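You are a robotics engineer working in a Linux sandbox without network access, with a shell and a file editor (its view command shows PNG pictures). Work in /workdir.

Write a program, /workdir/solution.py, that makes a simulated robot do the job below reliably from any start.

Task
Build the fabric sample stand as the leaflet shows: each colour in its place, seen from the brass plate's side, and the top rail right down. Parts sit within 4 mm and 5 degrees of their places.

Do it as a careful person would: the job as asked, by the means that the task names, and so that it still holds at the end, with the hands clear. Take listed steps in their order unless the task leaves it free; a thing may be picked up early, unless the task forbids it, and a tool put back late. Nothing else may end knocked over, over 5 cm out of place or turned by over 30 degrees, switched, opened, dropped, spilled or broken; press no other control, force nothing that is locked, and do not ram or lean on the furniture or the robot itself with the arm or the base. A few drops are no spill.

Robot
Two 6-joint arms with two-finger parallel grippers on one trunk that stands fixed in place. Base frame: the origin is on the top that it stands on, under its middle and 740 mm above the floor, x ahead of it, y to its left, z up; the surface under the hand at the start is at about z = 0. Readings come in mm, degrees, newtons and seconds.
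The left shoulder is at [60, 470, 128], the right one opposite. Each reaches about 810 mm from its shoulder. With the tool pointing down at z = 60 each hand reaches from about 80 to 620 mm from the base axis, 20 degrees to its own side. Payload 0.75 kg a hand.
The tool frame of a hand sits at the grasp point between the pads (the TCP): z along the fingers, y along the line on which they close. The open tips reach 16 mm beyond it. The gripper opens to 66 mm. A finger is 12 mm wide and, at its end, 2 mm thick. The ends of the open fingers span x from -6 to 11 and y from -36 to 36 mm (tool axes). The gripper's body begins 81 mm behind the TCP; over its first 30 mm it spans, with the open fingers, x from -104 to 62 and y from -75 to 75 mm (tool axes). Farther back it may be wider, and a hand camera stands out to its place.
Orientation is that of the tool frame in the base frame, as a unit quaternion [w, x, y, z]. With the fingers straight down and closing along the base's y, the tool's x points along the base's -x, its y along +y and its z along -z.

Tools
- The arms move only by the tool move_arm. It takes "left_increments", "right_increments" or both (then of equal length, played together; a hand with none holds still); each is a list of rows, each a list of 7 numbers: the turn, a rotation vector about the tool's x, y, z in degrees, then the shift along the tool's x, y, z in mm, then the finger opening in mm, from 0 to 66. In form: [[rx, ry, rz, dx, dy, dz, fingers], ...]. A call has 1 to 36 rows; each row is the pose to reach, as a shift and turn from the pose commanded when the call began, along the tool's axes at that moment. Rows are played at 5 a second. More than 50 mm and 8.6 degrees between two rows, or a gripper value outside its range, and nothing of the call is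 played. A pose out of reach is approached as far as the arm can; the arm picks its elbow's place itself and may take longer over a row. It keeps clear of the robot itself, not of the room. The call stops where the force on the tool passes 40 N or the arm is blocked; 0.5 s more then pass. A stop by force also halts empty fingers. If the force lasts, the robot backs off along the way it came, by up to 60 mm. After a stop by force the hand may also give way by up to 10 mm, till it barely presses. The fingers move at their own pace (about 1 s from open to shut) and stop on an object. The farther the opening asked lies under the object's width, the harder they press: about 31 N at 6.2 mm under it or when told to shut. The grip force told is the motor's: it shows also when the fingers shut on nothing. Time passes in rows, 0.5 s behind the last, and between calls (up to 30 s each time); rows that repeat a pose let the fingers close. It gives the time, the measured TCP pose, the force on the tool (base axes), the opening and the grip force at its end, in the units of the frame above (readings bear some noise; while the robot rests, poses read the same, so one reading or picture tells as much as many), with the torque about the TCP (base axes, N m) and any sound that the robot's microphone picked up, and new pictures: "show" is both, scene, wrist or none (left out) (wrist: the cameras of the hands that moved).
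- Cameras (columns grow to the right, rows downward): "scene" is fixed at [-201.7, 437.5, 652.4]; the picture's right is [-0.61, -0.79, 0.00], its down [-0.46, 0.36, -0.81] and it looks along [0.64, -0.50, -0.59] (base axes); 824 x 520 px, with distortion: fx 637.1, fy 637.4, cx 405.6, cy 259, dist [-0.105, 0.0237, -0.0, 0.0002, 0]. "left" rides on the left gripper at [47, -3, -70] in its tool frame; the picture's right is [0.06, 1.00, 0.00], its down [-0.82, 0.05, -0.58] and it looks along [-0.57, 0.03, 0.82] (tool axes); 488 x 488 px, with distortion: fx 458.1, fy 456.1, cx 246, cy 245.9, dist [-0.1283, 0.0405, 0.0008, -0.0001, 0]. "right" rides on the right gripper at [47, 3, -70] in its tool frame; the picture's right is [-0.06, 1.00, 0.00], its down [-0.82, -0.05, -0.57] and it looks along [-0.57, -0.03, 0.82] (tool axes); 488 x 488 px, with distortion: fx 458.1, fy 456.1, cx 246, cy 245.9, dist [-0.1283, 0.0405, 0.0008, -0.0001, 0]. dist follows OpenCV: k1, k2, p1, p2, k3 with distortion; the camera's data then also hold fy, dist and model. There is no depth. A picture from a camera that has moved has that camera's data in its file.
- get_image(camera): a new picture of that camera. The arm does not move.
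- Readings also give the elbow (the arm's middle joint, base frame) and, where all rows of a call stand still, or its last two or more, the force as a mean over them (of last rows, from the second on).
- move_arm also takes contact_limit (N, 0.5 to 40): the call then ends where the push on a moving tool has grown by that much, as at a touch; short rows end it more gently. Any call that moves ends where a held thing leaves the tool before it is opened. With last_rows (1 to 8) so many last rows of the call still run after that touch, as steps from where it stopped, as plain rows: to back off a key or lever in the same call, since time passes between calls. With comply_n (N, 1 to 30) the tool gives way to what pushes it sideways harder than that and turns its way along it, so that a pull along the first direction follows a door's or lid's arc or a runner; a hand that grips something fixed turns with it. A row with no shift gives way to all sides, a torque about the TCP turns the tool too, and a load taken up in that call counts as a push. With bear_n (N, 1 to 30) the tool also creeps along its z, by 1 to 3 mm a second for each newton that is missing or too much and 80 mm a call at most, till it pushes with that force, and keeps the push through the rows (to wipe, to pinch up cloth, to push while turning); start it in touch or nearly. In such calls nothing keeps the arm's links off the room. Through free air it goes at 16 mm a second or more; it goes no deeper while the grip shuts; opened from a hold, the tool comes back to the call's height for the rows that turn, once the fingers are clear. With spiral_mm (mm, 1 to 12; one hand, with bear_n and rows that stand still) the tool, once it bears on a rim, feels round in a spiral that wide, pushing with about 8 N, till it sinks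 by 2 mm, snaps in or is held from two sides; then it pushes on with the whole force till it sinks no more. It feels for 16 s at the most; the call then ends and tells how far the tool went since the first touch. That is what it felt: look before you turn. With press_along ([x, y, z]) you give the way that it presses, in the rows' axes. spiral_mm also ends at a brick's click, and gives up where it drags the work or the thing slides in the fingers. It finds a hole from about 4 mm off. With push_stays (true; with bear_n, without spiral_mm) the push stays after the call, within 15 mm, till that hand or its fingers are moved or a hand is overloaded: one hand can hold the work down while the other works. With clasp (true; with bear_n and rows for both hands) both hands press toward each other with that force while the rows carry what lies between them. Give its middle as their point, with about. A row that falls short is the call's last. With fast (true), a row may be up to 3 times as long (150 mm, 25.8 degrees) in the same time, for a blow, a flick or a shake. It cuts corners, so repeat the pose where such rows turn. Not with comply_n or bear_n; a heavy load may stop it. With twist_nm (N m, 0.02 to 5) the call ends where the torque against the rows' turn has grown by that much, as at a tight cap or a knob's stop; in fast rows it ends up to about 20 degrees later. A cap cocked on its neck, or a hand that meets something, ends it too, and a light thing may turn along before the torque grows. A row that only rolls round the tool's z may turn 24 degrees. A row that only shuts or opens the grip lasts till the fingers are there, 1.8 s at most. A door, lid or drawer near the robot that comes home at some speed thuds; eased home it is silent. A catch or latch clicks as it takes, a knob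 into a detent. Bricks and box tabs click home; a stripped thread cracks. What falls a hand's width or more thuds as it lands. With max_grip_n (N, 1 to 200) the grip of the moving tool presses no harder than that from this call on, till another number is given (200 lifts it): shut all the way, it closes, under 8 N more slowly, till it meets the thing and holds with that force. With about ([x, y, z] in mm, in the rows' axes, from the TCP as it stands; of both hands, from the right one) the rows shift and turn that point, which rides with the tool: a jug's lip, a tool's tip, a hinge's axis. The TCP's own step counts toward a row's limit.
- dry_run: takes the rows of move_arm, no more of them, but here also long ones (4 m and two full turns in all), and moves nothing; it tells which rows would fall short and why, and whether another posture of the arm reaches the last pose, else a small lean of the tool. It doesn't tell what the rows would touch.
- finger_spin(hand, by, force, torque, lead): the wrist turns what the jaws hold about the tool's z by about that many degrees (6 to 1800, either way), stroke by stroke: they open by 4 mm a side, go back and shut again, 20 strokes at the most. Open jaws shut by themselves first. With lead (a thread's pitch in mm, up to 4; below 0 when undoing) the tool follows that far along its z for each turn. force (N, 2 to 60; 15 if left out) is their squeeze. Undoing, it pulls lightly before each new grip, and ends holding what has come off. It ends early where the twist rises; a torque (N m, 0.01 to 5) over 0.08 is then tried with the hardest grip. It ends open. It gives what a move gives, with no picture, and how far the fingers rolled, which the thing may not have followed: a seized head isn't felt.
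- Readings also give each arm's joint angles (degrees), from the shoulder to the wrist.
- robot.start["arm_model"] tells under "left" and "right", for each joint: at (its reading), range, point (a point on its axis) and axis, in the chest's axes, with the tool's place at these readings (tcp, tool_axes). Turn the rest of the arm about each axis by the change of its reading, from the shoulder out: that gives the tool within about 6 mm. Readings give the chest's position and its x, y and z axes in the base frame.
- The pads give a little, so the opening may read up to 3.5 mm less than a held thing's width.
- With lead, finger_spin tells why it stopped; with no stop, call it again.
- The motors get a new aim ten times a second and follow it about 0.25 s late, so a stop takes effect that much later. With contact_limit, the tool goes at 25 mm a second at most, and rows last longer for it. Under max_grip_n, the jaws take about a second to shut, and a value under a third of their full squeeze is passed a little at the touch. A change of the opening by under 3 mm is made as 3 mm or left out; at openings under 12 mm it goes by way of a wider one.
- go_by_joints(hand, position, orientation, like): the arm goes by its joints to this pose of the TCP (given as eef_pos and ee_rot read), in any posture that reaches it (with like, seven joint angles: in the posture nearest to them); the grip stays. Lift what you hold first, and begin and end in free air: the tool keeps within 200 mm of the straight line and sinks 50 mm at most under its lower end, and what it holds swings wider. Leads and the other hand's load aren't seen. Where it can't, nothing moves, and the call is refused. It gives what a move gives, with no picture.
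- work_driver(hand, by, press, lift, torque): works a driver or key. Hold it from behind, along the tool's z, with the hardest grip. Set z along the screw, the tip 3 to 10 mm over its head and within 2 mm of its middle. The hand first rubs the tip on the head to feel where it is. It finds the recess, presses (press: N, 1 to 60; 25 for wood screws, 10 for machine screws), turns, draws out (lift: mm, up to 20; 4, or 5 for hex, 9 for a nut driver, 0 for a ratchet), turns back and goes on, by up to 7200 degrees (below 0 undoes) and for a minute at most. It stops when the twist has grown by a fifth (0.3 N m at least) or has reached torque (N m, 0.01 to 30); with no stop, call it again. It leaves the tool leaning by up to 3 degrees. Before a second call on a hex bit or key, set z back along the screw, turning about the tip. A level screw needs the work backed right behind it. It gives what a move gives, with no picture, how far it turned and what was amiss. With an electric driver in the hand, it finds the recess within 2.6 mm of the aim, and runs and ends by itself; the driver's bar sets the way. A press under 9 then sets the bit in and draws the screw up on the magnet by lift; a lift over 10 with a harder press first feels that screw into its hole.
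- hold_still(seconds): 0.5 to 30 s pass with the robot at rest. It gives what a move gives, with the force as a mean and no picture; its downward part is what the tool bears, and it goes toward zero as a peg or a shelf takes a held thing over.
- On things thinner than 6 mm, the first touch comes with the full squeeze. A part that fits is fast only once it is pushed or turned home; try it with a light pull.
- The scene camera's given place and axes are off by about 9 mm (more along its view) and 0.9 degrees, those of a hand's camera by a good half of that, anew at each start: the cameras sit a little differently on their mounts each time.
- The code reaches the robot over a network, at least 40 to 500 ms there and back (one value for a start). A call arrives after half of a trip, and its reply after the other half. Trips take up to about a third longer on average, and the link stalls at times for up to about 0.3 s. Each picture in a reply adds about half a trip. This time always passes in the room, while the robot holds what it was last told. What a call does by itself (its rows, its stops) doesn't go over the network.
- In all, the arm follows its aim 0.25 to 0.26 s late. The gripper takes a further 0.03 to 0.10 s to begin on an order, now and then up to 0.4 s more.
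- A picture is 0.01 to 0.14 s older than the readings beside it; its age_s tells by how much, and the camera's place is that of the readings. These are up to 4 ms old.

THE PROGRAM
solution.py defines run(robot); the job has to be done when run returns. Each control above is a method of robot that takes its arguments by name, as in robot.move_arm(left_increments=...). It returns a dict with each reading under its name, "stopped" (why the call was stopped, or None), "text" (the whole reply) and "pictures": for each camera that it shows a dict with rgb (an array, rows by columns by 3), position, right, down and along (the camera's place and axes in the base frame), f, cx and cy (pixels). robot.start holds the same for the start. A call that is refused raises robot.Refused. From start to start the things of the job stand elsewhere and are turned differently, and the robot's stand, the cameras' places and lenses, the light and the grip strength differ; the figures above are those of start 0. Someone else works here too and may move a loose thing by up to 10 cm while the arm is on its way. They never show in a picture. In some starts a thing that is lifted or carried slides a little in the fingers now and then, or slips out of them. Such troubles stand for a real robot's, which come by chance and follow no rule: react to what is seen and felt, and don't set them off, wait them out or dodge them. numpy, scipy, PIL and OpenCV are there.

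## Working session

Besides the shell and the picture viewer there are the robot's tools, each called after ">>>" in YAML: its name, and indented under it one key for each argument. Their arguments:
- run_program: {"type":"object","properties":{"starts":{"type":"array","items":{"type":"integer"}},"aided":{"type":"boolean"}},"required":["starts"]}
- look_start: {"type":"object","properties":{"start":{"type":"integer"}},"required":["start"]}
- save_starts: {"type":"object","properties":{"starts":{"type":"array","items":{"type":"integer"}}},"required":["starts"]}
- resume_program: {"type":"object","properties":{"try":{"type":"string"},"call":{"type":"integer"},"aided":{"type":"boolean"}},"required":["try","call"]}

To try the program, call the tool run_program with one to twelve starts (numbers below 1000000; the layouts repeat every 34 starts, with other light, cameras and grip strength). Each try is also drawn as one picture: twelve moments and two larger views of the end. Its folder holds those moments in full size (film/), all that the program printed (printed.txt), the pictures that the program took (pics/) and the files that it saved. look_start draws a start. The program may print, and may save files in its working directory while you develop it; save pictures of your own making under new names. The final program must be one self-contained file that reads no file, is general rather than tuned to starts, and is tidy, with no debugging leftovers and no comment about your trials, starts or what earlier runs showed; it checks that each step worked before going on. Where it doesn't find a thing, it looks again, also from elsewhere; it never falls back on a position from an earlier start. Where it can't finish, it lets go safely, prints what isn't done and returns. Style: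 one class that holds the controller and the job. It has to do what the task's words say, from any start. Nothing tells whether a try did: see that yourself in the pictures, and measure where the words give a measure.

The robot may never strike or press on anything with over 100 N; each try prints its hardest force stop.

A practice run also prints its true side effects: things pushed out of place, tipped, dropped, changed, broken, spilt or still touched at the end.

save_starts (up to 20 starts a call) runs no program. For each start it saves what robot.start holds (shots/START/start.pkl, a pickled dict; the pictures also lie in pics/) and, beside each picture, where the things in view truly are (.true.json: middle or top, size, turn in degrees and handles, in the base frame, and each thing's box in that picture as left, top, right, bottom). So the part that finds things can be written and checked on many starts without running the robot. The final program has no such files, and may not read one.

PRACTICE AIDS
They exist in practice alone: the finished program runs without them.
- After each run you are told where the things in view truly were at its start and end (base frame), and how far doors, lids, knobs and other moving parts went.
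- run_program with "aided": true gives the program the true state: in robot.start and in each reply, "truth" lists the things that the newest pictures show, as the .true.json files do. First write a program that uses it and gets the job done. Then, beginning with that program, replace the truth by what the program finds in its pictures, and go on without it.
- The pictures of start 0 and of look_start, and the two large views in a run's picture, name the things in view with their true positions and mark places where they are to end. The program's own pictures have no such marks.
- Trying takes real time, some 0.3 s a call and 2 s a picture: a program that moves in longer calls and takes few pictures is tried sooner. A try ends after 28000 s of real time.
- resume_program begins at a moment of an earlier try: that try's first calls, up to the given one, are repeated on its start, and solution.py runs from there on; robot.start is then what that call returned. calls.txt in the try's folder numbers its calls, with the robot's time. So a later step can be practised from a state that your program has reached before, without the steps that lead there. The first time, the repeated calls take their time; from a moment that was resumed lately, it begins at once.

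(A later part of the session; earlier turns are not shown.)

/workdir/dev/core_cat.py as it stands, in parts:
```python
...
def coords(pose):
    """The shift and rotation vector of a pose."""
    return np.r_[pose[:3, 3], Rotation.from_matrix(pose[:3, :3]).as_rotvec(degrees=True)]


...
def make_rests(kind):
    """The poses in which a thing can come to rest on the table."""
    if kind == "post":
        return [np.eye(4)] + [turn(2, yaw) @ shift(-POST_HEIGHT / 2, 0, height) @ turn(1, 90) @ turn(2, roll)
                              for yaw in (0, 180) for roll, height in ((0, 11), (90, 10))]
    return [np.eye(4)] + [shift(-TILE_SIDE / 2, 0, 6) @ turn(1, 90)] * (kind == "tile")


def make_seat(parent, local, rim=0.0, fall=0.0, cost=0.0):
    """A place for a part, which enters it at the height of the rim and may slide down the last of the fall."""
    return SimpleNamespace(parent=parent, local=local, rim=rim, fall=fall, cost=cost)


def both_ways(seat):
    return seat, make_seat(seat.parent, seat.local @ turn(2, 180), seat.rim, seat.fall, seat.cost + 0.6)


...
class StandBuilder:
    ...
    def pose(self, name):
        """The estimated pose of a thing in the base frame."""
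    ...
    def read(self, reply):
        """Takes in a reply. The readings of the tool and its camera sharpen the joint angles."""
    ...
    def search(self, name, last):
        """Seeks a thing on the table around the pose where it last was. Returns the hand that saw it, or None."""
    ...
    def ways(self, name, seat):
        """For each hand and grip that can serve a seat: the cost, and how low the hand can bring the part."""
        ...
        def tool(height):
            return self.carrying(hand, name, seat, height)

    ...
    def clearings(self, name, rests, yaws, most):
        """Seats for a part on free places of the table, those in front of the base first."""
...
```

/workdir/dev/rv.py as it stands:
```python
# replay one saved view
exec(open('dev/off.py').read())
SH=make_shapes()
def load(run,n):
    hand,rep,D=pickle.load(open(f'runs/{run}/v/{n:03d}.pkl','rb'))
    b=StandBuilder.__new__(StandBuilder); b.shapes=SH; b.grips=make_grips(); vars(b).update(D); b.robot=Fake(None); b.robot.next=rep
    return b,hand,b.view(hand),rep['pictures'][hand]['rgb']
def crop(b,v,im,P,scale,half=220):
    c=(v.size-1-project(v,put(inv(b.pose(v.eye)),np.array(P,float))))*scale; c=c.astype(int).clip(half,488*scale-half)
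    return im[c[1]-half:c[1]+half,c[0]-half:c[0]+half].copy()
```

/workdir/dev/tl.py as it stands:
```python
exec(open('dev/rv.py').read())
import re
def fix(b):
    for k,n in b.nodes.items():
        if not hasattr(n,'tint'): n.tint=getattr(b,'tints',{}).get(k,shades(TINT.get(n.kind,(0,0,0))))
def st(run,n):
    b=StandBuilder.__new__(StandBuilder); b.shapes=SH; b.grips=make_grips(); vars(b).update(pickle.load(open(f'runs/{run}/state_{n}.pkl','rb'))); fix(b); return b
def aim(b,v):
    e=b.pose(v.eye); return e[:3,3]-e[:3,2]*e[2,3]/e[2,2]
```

```bash
cd /workdir && cat > dev/t53.py <<'E'
exec(open('dev/tl.py').read())
for run,n,name in (('050_start247',101,'post 4'),('050_start256',288,'post 0'),('050_start251',498,'right tile 3')):
    b=st(run,n); b.allowed=lambda *a:True
    print(run,coords(b.pose(name)).round(),b.pose(name)[:3,2].round(2))
    src=b.ways(name,make_seat(None,b.pose(name),rim=16))
    G=b.grips[b.nodes[name].kind]
    for (h,i),c in src.items(): print('  ',h,i,np.round(c,2),G[i].tool[:3,3].round(),G[i].tool[:3,2].round(1),G[i].tool[:3,0].round(1))
    upright,*lying=make_rests(b.nodes[name].kind)
    for lab,stops in (('up',b.clearings(name,[upright],(0,90,45,-45),4)),('ly',b.clearings(name,lying,(90,45,-45,0),2))):
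        for s in stops:
            o=[]
            for t in both_ways(s):
                w=b.ways(name,t); o.append((len(w),sorted(w.keys()&src.keys())))
            print('     ',lab,coords(s.local).round(),o)
E
timeout 550 python3 dev/t53.py | cut -c1-200 | head -150
```

```text
050_start247 [462. -63.  13. -59.  76.  58.] [ 0.25  0.97 -0.01]
      up [190.  20.   0.   0.   0.   0.] [(48, []), (48, [])]
      up [230.  20.   0.   0.   0.   0.] [(38, []), (38, [])]
      up [150.  20.   0.   0.   0.   0.] [(47, []), (47, [])]
      up [190. -50.   0.   0.   0.   0.] [(45, []), (45, [])]
      up [190.  20.   0.   0.   0.  90.] [(48, []), (48, [])]
      up [230.  20.   0.   0.   0.  90.] [(42, []), (42, [])]
      up [150.  20.   0.   0.   0.  90.] [(47, []), (47, [])]
      up [190. -50.   0.   0.   0.  90.] [(43, []), (43, [])]
      up [190.  20.   0.   0.   0.  45.] [(41, []), (41, [])]
      up [150.  20.   0.   0.   0.  45.] [(35, []), (35, [])]
      up [190. -50.   0.   0.   0.  45.] [(49, []), (49, [])]
      up [150. -50.   0.   0.   0.  45.] [(34, []), (34, [])]
      up [190.  20.   0.   0.   0. -45.] [(43, []), (43, [])]
      up [150.  20.   0.   0.   0. -45.] [(29, []), (29, [])]
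      up [190. -50.   0.   0.   0. -45.] [(48, []), (48, [])]
      up [150. -50.   0.   0.   0. -45.] [(42, []), (42, [])]
      ly [190. -53.  11. -69.  69.  69.] [(21, []), (21, [])]
      ly [230. -53.  11. -69.  69.  69.] [(18, []), (18, [])]
      ly [  98. -172.   11.  -35.   85.   35.] [(15, []), (15, [])]
      ly [  98. -242.   11.  -35.   85.   35.] [(14, []), (14, [])]
      ly [ 98. 142.  11.  35.  85. -35.] [(19, []), (19, [])]
      ly [218. 422.  11.  35.  85. -35.] [(10, []), (10, [])]
      ly [  77. -120.   11.    0.   90.    0.] [(10, []), (10, [])]
      ly [  77. -190.   11.    0.   90.    0.] [(11, []), (11, [])]
      ly [190. -53.  10.   0. 127. 127.] [(21, []), (21, [])]
      ly [230. -53.  10.   0. 127. 127.] [(18, []), (18, [])]
      ly [  98. -172.   10.   42.  101.  101.] [(15, []), (15, [])]
      ly [  98. -242.   10.   42.  101.  101.] [(14, []), (14, [])]
      ly [ 98. 142.  10.  85.  35.  35.] [(19, []), (19, [])]
      ly [218. 422.  10.  85.  35.  35.] [(10, []), (10, [])]
      ly [  77. -120.   10.   69.   69.   69.] [(10, []), (10, [])]
      ly [  77. -190.   10.   69.   69.   69.] [(11, []), (11, [])]
      ly [190.  93.  11.  69.  69. -69.] [(23, []), (23, [])]
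      ly [230.  93.  11.  69.  69. -69.] [(21, []), (21, [])]
      ly [ 202.  -68.   11.  101.   42. -101.] [(15, []), (15, [])]
      ly [ 202. -138.   11.  101.   42. -101.] [(13, []), (13, [])]
      ly [ 202.   38.   11. -101.   42.  101.] [(17, []), (17, [])]
      ly [ 322.  318.   11. -101.   42.  101.] [(10, []), (10, [])]
      ly [ 223. -120.   11. -127.    0.  127.] [(10, []), (10, [])]
      ly [ 223. -190.   11. -127.    0.  127.] [(13, []), (13, [])]
      ly [190.  93.  10.  90.  -0.  -0.] [(23, []), (23, [])]
      ly [230.  93.  10.  90.  -0.  -0.] [(21, []), (21, [])]
      ly [202. -68.  10.  85. -35. -35.] [(15, []), (15, [])]
      ly [ 202. -138.   10.   85.  -35.  -35.] [(13, []), (13, [])]
      ly [ 202.   38.   10.   42. -101. -101.] [(17, []), (17, [])]
      ly [ 322.  318.   10.   42. -101. -101.] [(10, []), (10, [])]
      ly [ 223. -120.   10.   69.  -69.  -69.] [(10, []), (10, [])]
      ly [ 223. -190.   10.   69.  -69.  -69.] [(13, []), (13, [])]
050_start256 [392.  59.  11.  85.  37.  36.] [ 0.73 -0.69 -0.  ]
      up [190.  20.   0.   0.   0.   0.] [(43, []), (43, [])]
      up [230.  20.   0.   0.   0.   0.] [(39, []), (39, [])]
      up [150.  20.   0.   0.   0.   0.] [(41, []), (41, [])]
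      up [190. -50.   0.   0.   0.   0.] [(40, []), (40, [])]
      up [190.  20.   0.   0.   0.  90.] [(43, []), (43, [])]
      up [230.  20.   0.   0.   0.  90.] [(43, []), (43, [])]
      up [150.  20.   0.   0.   0.  90.] [(41, []), (41, [])]
      up [190. -50.   0.   0.   0.  90.] [(38, []), (38, [])]
      up [190.  20.   0.   0.   0.  45.] [(37, []), (37, [])]
      up [150.  20.   0.   0.   0.  45.] [(32, []), (32, [])]
      up [190. -50.   0.   0.   0.  45.] [(43, []), (43, [])]
      up [150. -50.   0.   0.   0.  45.] [(29, []), (29, [])]
      up [190.  20.   0.   0.   0. -45.] [(39, []), (39, [])]
      up [150.  20.   0.   0.   0. -45.] [(26, []), (26, [])]
      up [190. -50.   0.   0.   0. -45.] [(42, []), (42, [])]
      up [150. -50.   0.   0.   0. -45.] [(37, []), (37, [])]
      ly [190. -53.  11. -69.  69.  69.] [(20, []), (20, [])]
      ly [230. -53.  11. -69.  69.  69.] [(18, []), (18, [])]
      ly [  98. -172.   11.  -35.   85.   35.] [(12, []), (12, [])]
      ly [  98. -242.   11.  -35.   85.   35.] [(10, []), (10, [])]
      ly [  98. -138.   11.   35.   85.  -35.] [(9, []), (9, [])]
      ly [218. 422.  11.  35.  85. -35.] [(11, []), (11, [])]
      ly [  77. -120.   11.    0.   90.    0.] [(8, []), (8, [])]
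      ly [  77. -190.   11.    0.   90.    0.] [(9, []), (9, [])]
      ly [190. -53.  10.   0. 127. 127.] [(20, []), (20, [])]
      ly [230. -53.  10.   0. 127. 127.] [(18, []), (18, [])]
      ly [  98. -172.   10.   42.  101.  101.] [(12, []), (12, [])]
      ly [  98. -242.   10.   42.  101.  101.] [(10, []), (10, [])]
      ly [  98. -138.   10.   85.   35.   35.] [(9, []), (9, [])]
      ly [258. 422.  10.  85.  35.  35.] [(11, []), (11, [])]
      ly [  77. -120.   10.   69.   69.   69.] [(8, []), (8, [])]
      ly [  77. -190.   10.   69.   69.   69.] [(9, []), (9, [])]
      ly [190.  93.  11.  69.  69. -69.] [(23, []), (23, [])]
      ly [230.  93.  11.  69.  69. -69.] [(21, []), (21, [])]
      ly [ 202.  -68.   11.  101.   42. -101.] [(15, []), (15, [])]
      ly [ 202. -138.   11.  101.   42. -101.] [(13, []), (13, [])]
      ly [ 202. -242.   11. -101.   42.  101.] [(9, []), (9, [])]
      ly [ 322.  318.   11. -101.   42.  101.] [(10, []), (10, [])]
      ly [ 223. -120.   11. -127.    0.  127.] [(9, []), (9, [])]
      ly [ 223. -190.   11. -127.    0.  127.] [(12, []), (12, [])]
      ly [190.  93.  10.  90.  -0.  -0.] [(23, []), (23, [])]
      ly [230.  93.  10.  90.  -0.  -0.] [(21, []), (21, [])]
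      ly [202. -68.  10.  85. -35. -35.] [(15, []), (15, [])]
      ly [ 202. -138.   10.   85.  -35.  -35.] [(13, []), (13, [])]
      ly [ 202. -242.   10.   42. -101. -101.] [(9, []), (9, [])]
      ly [ 322.  318.   10.   42. -101. -101.] [(10, []), (10, [])]
      ly [ 223. -120.   10.   69.  -69.  -69.] [(9, []), (9, [])]
      ly [ 223. -190.   10.   69.  -69.  -69.] [(12, []), (12, [])]
050_start251 [ 291. -230.    5.   -4.   90.    3.] [1.   0.08 0.01]
      up [190.  20.   0.   0.   0.   0.] [(44, []), (44, [])]
      up [230.  20.   0.   0.   0.   0.] [(43, []), (43, [])]
      up [150.  20.   0.   0.   0.   0.] [(30, []), (30, [])]
      up [190. -50.   0.   0.   0.   0.] [(44, []), (44, [])]
      up [190.  20.   0.   0.   0.  90.] [(40, []), (40, [])]
      up [150.  20.   0.   0.   0.  90.] [(35, []), (35, [])]
      up [190. -50.   0.   0.   0.  90.] [(38, []), (38, [])]
      up [150. -50.   0.   0.   0.  90.] [(34, []), (34, [])]
      up [190.  20.   0.   0.   0.  45.] [(41, []), (41, [])]
      up [150.  20.   0.   0.   0.  45.] [(34, []), (34, [])]
      up [190. -50.   0.   0.   0.  45.] [(35, []), (35, [])]
      up [150. -50.   0.   0.   0.  45.] [(25, []), (25, [])]
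      up [190.  20.   0.   0.   0. -45.] [(41, []), (41, [])]
      up [150.  20.   0.   0.   0. -45.] [(25, []), (25, [])]
      up [190. -50.   0.   0.   0. -45.] [(45, []), (45, [])]
      up [150. -50.   0.   0.   0. -45.] [(38, []), (38, [])]
      ly [190.  -8.   6. -69.  69.  69.] [(6, []), (6, [])]
      ly [150.  -8.   6. -69.  69.  69.] [(4, []), (4, [])]
      ly [170.  -0.   6. -35.  85.  35.] [(4, []), (4, [])]
      ly [130.  -0.   6. -35.  85.  35.] [(3, []), (3, [])]
      ly [170.  40.   6.  35.  85. -35.] [(4, []), (4, [])]
      ly [130.  40.   6.  35.  85. -35.] [(7, []), (7, [])]
      ly [162.  20.   6.   0.  90.   0.] [(4, []), (4, [])]
      ly [122.  20.   6.   0.  90.   0.] [(2, []), (2, [])]
```

```bash
cd /workdir && cat dev/anom.py; for r in 036 037 038 039 045 048 049; do python3 dev/anom.py $r 4; done 2>&1 | cut -c1-200 | head -80
```

```text
exec(open('dev/tl.py').read())
import glob,sys
for f in sorted(glob.glob(f'runs/{sys.argv[1]}_*/moves.pkl')):
    M=pickle.load(open(f,'rb'))
    for i,(h,q0,qg,q1,l,w,n) in enumerate(M):
        p=forward(h,qg); e=forward(h,q1)[:3,3]-p[:3,3]; dip=np.abs(np.delete(qg-q0,1)).max()<1e-6
        if (norm(e)>float(sys.argv[2]) or np.abs(q1-qg).max()>1.5) and not dip: print(f[5:17],i,h,forward(h,q0)[:3,3].round(),p[:3,3].round(),e.round(1),(q1-qg).round(1),n)
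037_start103 42 left [337. -31. 150.] [336. -29. 137.] [-0.5 -0.1  4.4] [ 0.1 -0.3 -0.3 -0.   0.3 -0.3] 5
037_start103 62 right [ 340. -229.  146.] [ 335. -233.  135.] [0.1 0.9 4.3] [ 0.  -0.4 -0.3  0.1  0.2  0.1] 5
037_start103 82 left [335. -30. 147.] [335. -29. 135.] [-0.4  0.4  4.7] [ 0.  -0.4 -0.2  0.1  0.3 -0.3] 5
037_start103 103 right [ 338. -162.  146.] [ 334. -165.  134.] [-0.7  0.3  4. ] [ 0.1 -0.5 -0.1  0.   0.1  0.2] 5
037_start103 123 left [338. -97. 149.] [337. -94. 137.] [ 0.5 -1.4  4. ] [-0.1  0.1 -0.7  0.3  0.5  0.5] 5
037_start103 150 left [335. -30. 147.] [334. -29. 135.] [-0.5  1.2  4.4] [ 0.1 -0.7  0.5 -0.2 -0.1 -0.1] 5
037_start103 159 right [ 194. -163.  352.] [232. -91. 139.] [-2.   1.8  0.3] [ 0.2  0.1  0.1 -2.2 -0.4  2.2] 32
037_start103 166 left [335.  36. 149.] [335.  38. 137.] [ 0.3 -0.2  4.1] [-0.  -0.2 -0.4  0.1  0.4 -0.3] 4
037_start103 187 right [275. 120. 108.] [276. 126.  81.] [ 1.6  2.9 23.3] [ 0.  -1.9 -0.2  0.1 -0.5 -1.7] 4
037_start103 210 right [275. 115. 104.] [276. 120.  81.] [ 1.6  3.2 22.6] [ 0.  -1.7 -0.5 -0.1 -0.2 -1.7] 3
037_start103 234 right [275. 127. 106.] [276. 131.  85.] [-0.7 -1.4 -4.1] [ 0.   0.3  0.1 -0.1  0.3  0. ] 3
037_start103 309 left [336.   6. 214.] [335.   5. 211.] [-0.5 -1.  -5.5] [ 0.1  0.4  0.3  0.1 -0.2  0.3] 1
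037_start103 332 right [335. -63. 214.] [336. -63. 212.] [ 0.   0.4 -4.1] [-0.   0.5 -0.   0.1  0.1 -0.1] 1
037_start103 433 right [336. -95. 169.] [335. -97. 165.] [0.4 0.8 4.3] [ 0.  -0.4 -0.3 -0.  -0.   0. ] 2
037_start136 28 left [588. 254. 136.] [588. 254. 178.] [ 2.5 -0.3 -3.9] [-0.1  0.7 -0.5  0.   0.  -0.5] 11
037_start136 53 left [340. -35. 147.] [338. -32. 135.] [ 0.3 -1.1  5.4] [ 0.  -0.2 -0.6  0.   0.3 -0.2] 5
037_start136 80 left [339. -32. 170.] [340. -33. 172.] [ 0.1 -0.3  4.4] [ 0.  -0.2 -0.5 -0.   0.3 -0.2] 1
037_start136 90 left [340. -36. 154.] [339. -33. 143.] [ 0.5 -0.9  4.5] [ 0.  -0.1 -0.5 -0.2  0.2 -0.2] 4
037_start136 118 right [ 341. -168.  150.] [ 340. -170.  138.] [0.4 0.7 4.3] [-0.  -0.3 -0.4  0.   0.4  0.4] 5
037_start136 129 left [337. -35. 185.] [338. -33. 166.] [-1.   0.7 -4.1] [ 0.   0.   0.6  0.1 -0.2  0.4] 4
037_start136 141 left [338. -36. 148.] [337. -33. 136.] [ 0.3 -0.4  4.7] [-0.  -0.3 -0.4 -0.   0.2 -0.2] 5
037_start136 166 right [341. -98. 144.] [ 339. -101.  134.] [0.4 1.1 4.4] [-0.  -0.2 -0.4  0.2  0.3  0.2] 4
037_start136 189 left [339. -35. 149.] [338. -33. 136.] [ 0.8 -1.3  4.1] [-0.   0.2 -1.1  0.1  0.6 -0.4] 5
037_start136 210 left [338.  30. 148.] [337.  35. 137.] [ 0.3 -0.9  4.4] [ 0.  -0.4 -0.1 -0.  -0.1 -0.5] 4
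037_start136 246 left [335. -65. 163.] [335. -36. 212.] [-1.4  1.1 -4.9] [ 0.1  0.   0.7 -0.  -0.1 -0.1] 8
037_start136 310 left [338.   0. 188.] [337.   2. 152.] [ 0.2 -1.2  4.3] [ 0.1 -0.1 -0.7 -0.4  0.5  0.5] 13
037_start136 374 left [249. 383. 291.] [216. -84. 162.] [-1.4 -3.   2.6] [ 0.1  0.2 -0.5 -1.3  0.   1.4] 45
037_start136 393 left [229. -99. 282.] [199. -57. 263.] [-0.7  0.8 -4.2] [-0.1  0.1  0.5  0.4 -0.1 -0.2] 10
037_start136 429 right [339. -99. 169.] [ 337. -100.  165.] [0.7 1.  4. ] [ 0.  -0.3 -0.3 -0.  -0.   0.1] 2
037_start138 29 left [505. 314. 175.] [ 335. -183.  186.] [-1.3 -0.1 -5.8] [ 0.   0.3  0.3  0.4  0.1 -0.1] 42
037_start138 40 left [ 337. -185.  163.] [ 337. -185.  152.] [0.  0.3 4.5] [-0.  -0.  -1.  -1.   1.   0.9] 4
037_start138 97 left [335.  21. 170.] [335.  20. 168.] [-0.7  0.8 -4.3] [-0.   0.1  0.6  0.1 -0.4 -0.2] 1
037_start138 133 left [339.  86. 153.] [337.  90. 140.] [-0.2 -1.2  4.3] [ 0.2 -0.4 -0.3 -0.2  0.1  0.9] 5
037_start138 162 left [336. -13. 216.] [335. -13. 214.] [-0.1  1.2 -7.2] [ 0.   0.2  0.9 -0.2 -0.3 -0.2] 1
037_start138 188 left [336. -75. 215.] [335. -75. 213.] [-0.2  0.6 -5.1] [-0.   0.4  0.1  0.   0.3 -0.3] 1
037_start138 190 left [335. -76. 215.] [335. -75. 213.] [-0.5 -0.  -4.1] [ 0.  -0.   0.8  0.  -0.5 -0. ] 1
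037_start138 209 left [338. -52. 228.] [250. 380. 290.] [1.7 1.  3.8] [-0.4  0.1 -0.8 -0.1  0.3 -0.1] 30
037_start138 325 right [334. -48. 188.] [334. -47. 187.] [-1.   0.8 -6.1] [ 0.1  0.5  0.3  0.1 -0.2  0. ] 1
037_start138 331 right [335. -46. 174.] [334. -47. 169.] [0.8 0.9 4.1] [ 0.  -0.  -0.7 -0.1  0.4 -0.1] 2
037_start140 15 left [269.  45. 305.] [218. -17. 201.] [-1.6  0.9 -5.4] [ 0.  -0.1  1.1  0.4 -0.4  0.1] 10
037_start140 63 right [ 341. -235.  149.] [ 337. -238.  137.] [-0.5  0.2  4. ] [-0.  -0.5 -0.2  0.2  0.3 -0. ] 5
037_start140 92 left [ 334. -102.  167.] [ 335. -101.  165.] [-0.8  1.1 -4.2] [ 0.   0.2  0.2 -0.1  0.3 -0.1] 1
037_start140 134 left [338.  31. 147.] [337.  36. 136.] [ 0.6 -1.3  4.7] [ 0.  -0.3 -0.3 -0.1 -0.  -0.4] 4
037_start140 216 left [373. 140.  97.] [337.   1. 230.] [-1.  0. -4.] [ 0.1  0.1  0.4  0.1 -0.1 -0.1] 18
037_start140 249 right [339. -65. 194.] [338. -68. 136.] [0.7 0.1 4. ] [-0.2 -0.  -0.7  0.4  0.7 -0.3] 20
037_start140 320 right [ 338. -100.  169.] [ 337. -101.  164.] [0.4 0.9 4.3] [ 0.1 -0.3 -0.4 -0.2  0.1  0.1] 2
037_start142 48 left [ 338. -182.  154.] [ 338. -182.  139.] [-0.6 -0.   4. ] [-0.1 -0.2 -0.1  0.4  0.3 -0. ] 6
037_start142 96 left [334.  22. 167.] [335.  21. 166.] [-0.5  1.2 -4. ] [-0.1  0.1  0.5  0.1 -0.2 -0.1] 1
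037_start142 179 left [250. 235.  98.] [336. -81. 233.] [ 0.   0.7 -4.1] [-0.1  0.3  0.1  0.2  0.4 -0.4] 34
037_start142 245 right [335. -12. 214.] [336. -12. 213.] [-0.4  0.  -4.2] [ 0.   0.4  0.1 -0.   0.1  0.1] 1
037_start142 302 right [ 336. -147.  230.] [ 338. -147.  212.] [0.3 0.9 4.2] [-0.1 -0.1 -0.6  0.3  0.3 -0.2] 4
037_start142 337 right [340. -43. 170.] [337. -45. 165.] [0.6 0.8 4.1] [ 0.  -0.2 -0.4 -0.   0.1  0.2] 2
037_start144 36 left [ 329. -192.  174.] [ 331. -191.  166.] [-1.6  1.2 -3.7] [ 0.  -0.2  0.9  0.2 -0.1 -0.4] 1
037_start144 38 left [ 330. -191.  168.] [ 331. -190.  165.] [ 0.9  0.9 -4.4] [-0.1  0.2  0.2  0.1  0.1 -0.2] 1
037_start144 45 left [ 331. -192.  145.] [ 331. -190.  135.] [-0.4 -0.6  4.2] [ 0.  -0.  -0.8 -0.5  0.6  0.8] 4
037_start144 122 left [336.  81. 148.] [335.  82. 135.] [ 1.2 -2.3  3.8] [ 0.1 -0.1 -0.4  0.3 -0.1  0.8] 5
037_start144 133 right [334.  46. 214.] [335.  47. 213.] [-0.4 -0.  -4.5] [ 0.   0.2  0.4  0.  -0.3 -0.5] 1
037_start144 136 right [334.  46. 213.] [335.  47. 213.] [0.8 0.6 4.5] [-0.  -0.2 -0.3  0.  -0.1 -0.1] 1
037_start144 137 right [336.  47. 218.] [335.  47. 214.] [ 0.1 -0.6 -6.6] [-0.   0.6 -0.1 -0.3  0.5  0.2] 1
037_start144 155 left [410. 247. 100.] [334. -24. 231.] [ 0.8  0.8 -4.1] [-0.1  0.3  0.1  0.1  0.2 -0. ] 24
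037_start144 175 left [319. 222. 101.] [333. -90. 232.] [-3.7 -1.4 -5. ] [ 0.2  0.1  0.7  0.6 -0.2 -0.5] 39
037_start144 179 left [330. -89. 214.] [332. -89. 212.] [ 1.5  1.5 -7.1] [-0.2  0.3  0.7  0.1 -0.2 -0.2] 1
037_start144 231 left [336.  43. 196.] [334.  46. 147.] [ 0.4 -0.9  4.8] [-0.1 -0.1 -0.7  0.2  0.5  0.1] 17
037_start144 241 right [ 353. -358.   99.] [334. -22. 232.] [ 0.   0.4 -5.1] [ 0.1  0.5  0.1 -0.1  0.1  0.2] 29
037_start144 327 right [334. -55. 170.] [333. -56. 166.] [-0.8  0.1  4.8] [ 0.2 -0.5 -0.1 -0.2  0.1  0.1] 2
037_start145 28 left [499. 310. 176.] [ 332. -187.  188.] [ 1.2 -1.1 -4.4] [ 0.   0.6 -0.5 -0.4 -0.   0.3] 44
037_start145 134 right [335.  53. 212.] [334.  54. 212.] [ 0.8 -1.4 -6.3] [-0.1  0.1  0.9  0.  -0.4 -0.1] 1
037_start145 135 right [335.  53. 205.] [334.  54. 211.] [-0.6  1.6  6.9] [ 0.1 -0.1 -0.9  0.1  0.2 -0. ] 1
037_start145 136 right [334.  56. 218.] [334.  54. 212.] [-0.2 -1.  -5.7] [-0.1  0.1  0.7  0.1 -0.2  0.1] 1
037_start145 138 right [334.  54. 213.] [334.  54. 212.] [ 0.2  0.1 -4.5] [-0.   0.5 -0.1  0.1  0.2  0.4] 1
037_start145 200 right [ 332. -152.  216.] [ 332. -152.  213.] [-0.8  1.4 -4.3] [ 0.1  0.5  0.1  0.3 -0.1  0.2] 1
037_start145 329 right [335. -51. 170.] [333. -52. 166.] [0.5 0.1 4.3] [ 0.  -0.3 -0.3 -0.1  0.2  0. ] 2
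037_start147 36 left [ 339. -191.  166.] [ 340. -191.  163.] [-0.9  0.4 -5.1] [ 0.1  0.3 -0.1 -0.5  0.4  0.5] 1
037_start147 37 left [ 339. -190.  157.] [ 340. -191.  162.] [ 1.3 -2.4  7. ] [ 0.   0.3 -1.3 -0.   0.1  0.3] 1
037_start147 45 left [ 339. -191.  136.] [ 340. -152.  173.] [-0.6 -1.3  4.7] [ 0.2 -0.2 -0.4 -0.4 -0.1  0.2] 7
037_start147 51 left [528. 262. 180.] [ 340. -123.  185.] [ 0.4 -0.8 -4. ] [ 0.   0.2  0.5  0.3 -0.7 -0.1] 30
037_start147 101 left [342.  14. 148.] [341.  14. 134.] [0.4 0.5 4.1] [-0.  -0.4 -0.2 -0.3  0.2  0.4] 5
037_start147 127 right [ 314. -351.   98.] [342.  49. 230.] [-0.  -2.3 -5.2] [-0.1 -0.1  1.   0.1 -0.3 -0.2] 42
037_start147 148 left [277. 217.  97.] [341. -21. 231.] [-0.9  1.9 -3.9] [-0.   0.   0.4 -0.   0.3 -0.2] 34
037_start147 157 left [343. -25. 189.] [341. -22. 152.] [1.4 0.  4.4] [-0.  -0.2 -0.6 -0.3  0.4  0.4] 13
```

```bash
cd /workdir && python3 - <<'E'
import re,glob,numpy as np
n=0
for f in sorted(glob.glob('runs/0[234]*/out.txt')):
    name=None; out=[]
    for l in open(f):
        m=re.search(r'\] TAKE (.*) True',l)
        if m: name=m[1]; k=0; n+=1
        m=re.search(r'watch True.*slip \[([^\]]*)\]',l)
        if m and name:
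            s=np.array(m[1].split(),float); k+=1
            if k==1 and (np.linalg.norm(s[:3])>4 or np.linalg.norm(s[3:])>4): out.append(f'{name} {s.round().astype(int).tolist()}')
        if re.search(r'\] TAKE .* False',l): out.append('MISS '+l.split('TAKE')[1][:14])
    if out: print(f[5:-8],'; '.join(out))
print(n)
E
```

```text
022_start17 post 0 [-1, -2, -24, 0, 0, 0]; rail [0, -7, 1, -14, 1, 0]
022_start18 post 2 [1, -1, -5, 0, 0, 0]
023_start18 MISS  post 0 False ; MISS  post 0 False ; MISS  post 0 False ; MISS  post 0 False ; MISS  post 0 False ; MISS  post 0 False 
024_start23 post 3 [1, -2, -6, -1, 0, 1]
027_start27 MISS  rail False 66; MISS  rail False 66
027_start28 rail [0, 5, 0, -1, 0, 0]
027_start30 post 2 [1, 4, -3, 1, 0, 1]
029_start30 MISS  right tile 0 ; MISS  right tile 0 
031_start30 right tile 3 [0, -3, -4, -3, 0, 0]; right tile 2 [0, 0, -5, 0, 0, 0]; rail [0, -4, 1, 0, 0, 0]
031_start35 right tile 0 [0, -3, -7, -3, 0, 0]
031_start44 post 1 [4, 0, 0, 0, -2, 0]
031_start46 rail [0, -5, 1, 0, 1, 0]
034_start18 post 0 [2, 0, 1, 0, 6, 0]
035_start36 MISS  right tile 3 
035_start63 MISS  post 3 False ; MISS  post 3 False ; MISS  post 3 False ; MISS  post 3 False 
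037_start103 post 1 [4, 0, -1, 0, -2, 0]; MISS  left tile 2 F; MISS  left tile 2 F
037_start136 post 3 [3, 0, -5, 0, -1, 0]; post 2 [4, 0, 2, 0, -2, 0]; post 1 [4, 1, 0, 0, -1, 1]; right tile 1 [0, 2, -7, 2, 0, 0]
037_start138 post 4 [0, -5, -15, -2, 0, 1]; right tile 3 [0, -1, -5, -4, 0, 0]
037_start144 left tile 3 [0, 0, -5, 1, 0, 0]
038_start155 post 4 [1, -6, -2, -2, 0, 1]; post 2 [1, -1, -7, 0, 0, 0]
038_start157 left tile 1 [0, -2, -7, -2, 0, 0]; rail [0, -1, -4, 0, 0, 0]
038_start160 right tile 0 [0, -1, -5, -1, 0, 0]
038_start168 post 0 [0, 0, -9, 1, 0, 0]; MISS  rail False 65
038_start171 post 4 [5, 0, 0, 0, -2, 0]; right tile 0 [0, -2, -5, -3, 0, 1]
038_start174 left tile 2 [0, -2, -4, -3, 0, 0]; right tile 3 [0, -2, -4, -3, 0, 0]
039_start174 post 4 [1, -5, -2, -2, -1, 1]
039_start201 post 4 [0, -4, -10, -2, 0, 1]; post 1 [1, -1, -10, 0, 0, 0]; MISS  right tile 0 ; right tile 0 [0, 4, -4, 4, 0, 0]; MISS  rail False 65
039_start203 post 4 [1, -3, -5, -1, 0, 1]; post 2 [1, 0, -7, 0, 0, 1]; left tile 0 [0, -4, -7, -4, 0, 0]; right tile 2 [0, 0, -5, 0, 0, 0]
039_start209 post 4 [0, -11, -11, -6, 0, 1]; MISS  post 3 False ; MISS  post 3 False ; MISS  post 3 False ; MISS  post 3 False ; MISS  post 3 False ; MISS  post 3 False ; MISS  post 3 False 
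045_start222 MISS  left tile 1 F
045_start223 right tile 1 [0, 0, -5, 1, 0, 0]
045_start224 right tile 3 [0, -3, -6, -3, 0, 0]
045_start225 post 4 [0, -4, -2, -2, 0, 0]; MISS  left tile 2 F; left tile 2 [1, 0, 9, 0, -7, 0]
045_start226 post 4 [1, -5, -3, -2, 0, 0]; left tile 2 [0, -1, -7, -2, 0, 0]; left tile 0 [0, 0, -7, -1, 0, 0]; MISS  rail False 66
045_start227 post 4 [1, 0, -4, 0, -1, 1]
045_start230 right tile 1 [0, 5, -7, 6, 0, 0]; left tile 2 [0, 2, -6, 1, 0, 0]
045_start231 MISS  right tile 1 
048_start227 right tile 3 [0, -3, -9, -3, 0, 0]
048_start231 MISS  post 2 False ; MISS  post 2 False ; left tile 2 [0, -1, -6, -2, 0, 0]
048_start233 right tile 2 [0, 0, 6, 0, 0, 0]
048_start234 right tile 2 [0, 0, -6, 1, 0, 0]
048_start235 post 4 [0, -1, -16, -1, 0, 1]
048_start236 right tile 2 [0, 2, -4, 2, 0, 0]
049_start238 post 4 [4, 0, -8, 0, -3, 0]; right tile 0 [0, -5, -7, -7, 0, 0]
049_start239 post 3 [4, 0, -11, 0, -2, 1]; post 2 [0, -1, -6, -1, 0, 0]; right tile 1 [0, -1, -6, 1, 0, 0]; left tile 2 [0, 0, -5, 2, 0, 0]; right tile 0 [0, -4, -1, -4, 0, 0]
049_start240 post 3 [0, 0, -22, 1, 0, 1]; post 0 [0, -4, -7, -2, 0, 1]
049_start243 MISS  rail False 66
049_start244 post 1 [-1, 4, -17, 2, 0, 0]
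1248
```

```bash
cd /workdir && cat src/[a-z]_*.py > solution.py && cp solution.py dev/final_051.py && awk 'length>120' solution.py; python3 -m pyflakes solution.py 2>&1 | head; diff dev/final_043.py solution.py; grep -n 'open(\|pickle\|truth\|print(' solution.py
```

```text
python3.13: No module named pyflakes
670c670
<         grid = grid[self.visible(view, grid, -60)]
---
>         grid = grid[self.visible(view, grid, -60) & (grid[:, 0] > 0)]
884c884
<             if q is None or q[0] < -70 or tool[2, 3] < floor or self.room(hand, [q], fixed)[0] < 30:
---
>             if q is None or not -70 < q[0] < 130 or tool[2, 3] < floor or self.room(hand, [q], fixed)[0] < 30:
963a964,972
>     def sighted(self, view, name, least):
>         """Whether a picture shows this share of a part's outline. In a rack's wide slot the part may lean."""
>         holder = self.nodes[name].parent
>         shares = self.fit(view, self.family(holder or name))
>         if shares[name] > least or holder in (None, "base") or shares[holder] < 0.75:
>             return shares[name] > least
>         self.loosen(name, (1, 0, 2, 0, 5, 0))
>         return self.fit(view, [name], 0.85)[name] > 0.85
> 
975c984
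<             if view and self.fit(view, self.family(node.parent or name))[name] > 0.65:
---
>             if view and self.sighted(view, name, 0.65):
1106,1107c1115,1116
<         names = self.family(self.nodes[name].parent or name)
<         self.loosen(names[0], np.multiply((1, 1, 0, 0, 0, 0.3), 0.1 if names[0] == "base" else 2), shift(*goal[:3, 3]))
---
>         holder = self.nodes[name].parent or name
>         self.loosen(holder, np.multiply((1, 1, 0, 0, 0, 0.3), 0.1 if holder == "base" else 2), shift(*goal[:3, 3]))
1109c1118
<         if self.fit(self.view(hand), names)[name] < 0.55:
---
>         if not self.sighted(self.view(hand), name, 0.55):
1350:                print(mishap)
1385:                print("A part of the kit was not found.")
1387:            print(mishap)
1389:        print("Not fitted: " + ", ".join(undone) if undone else "The stand is built.")
```

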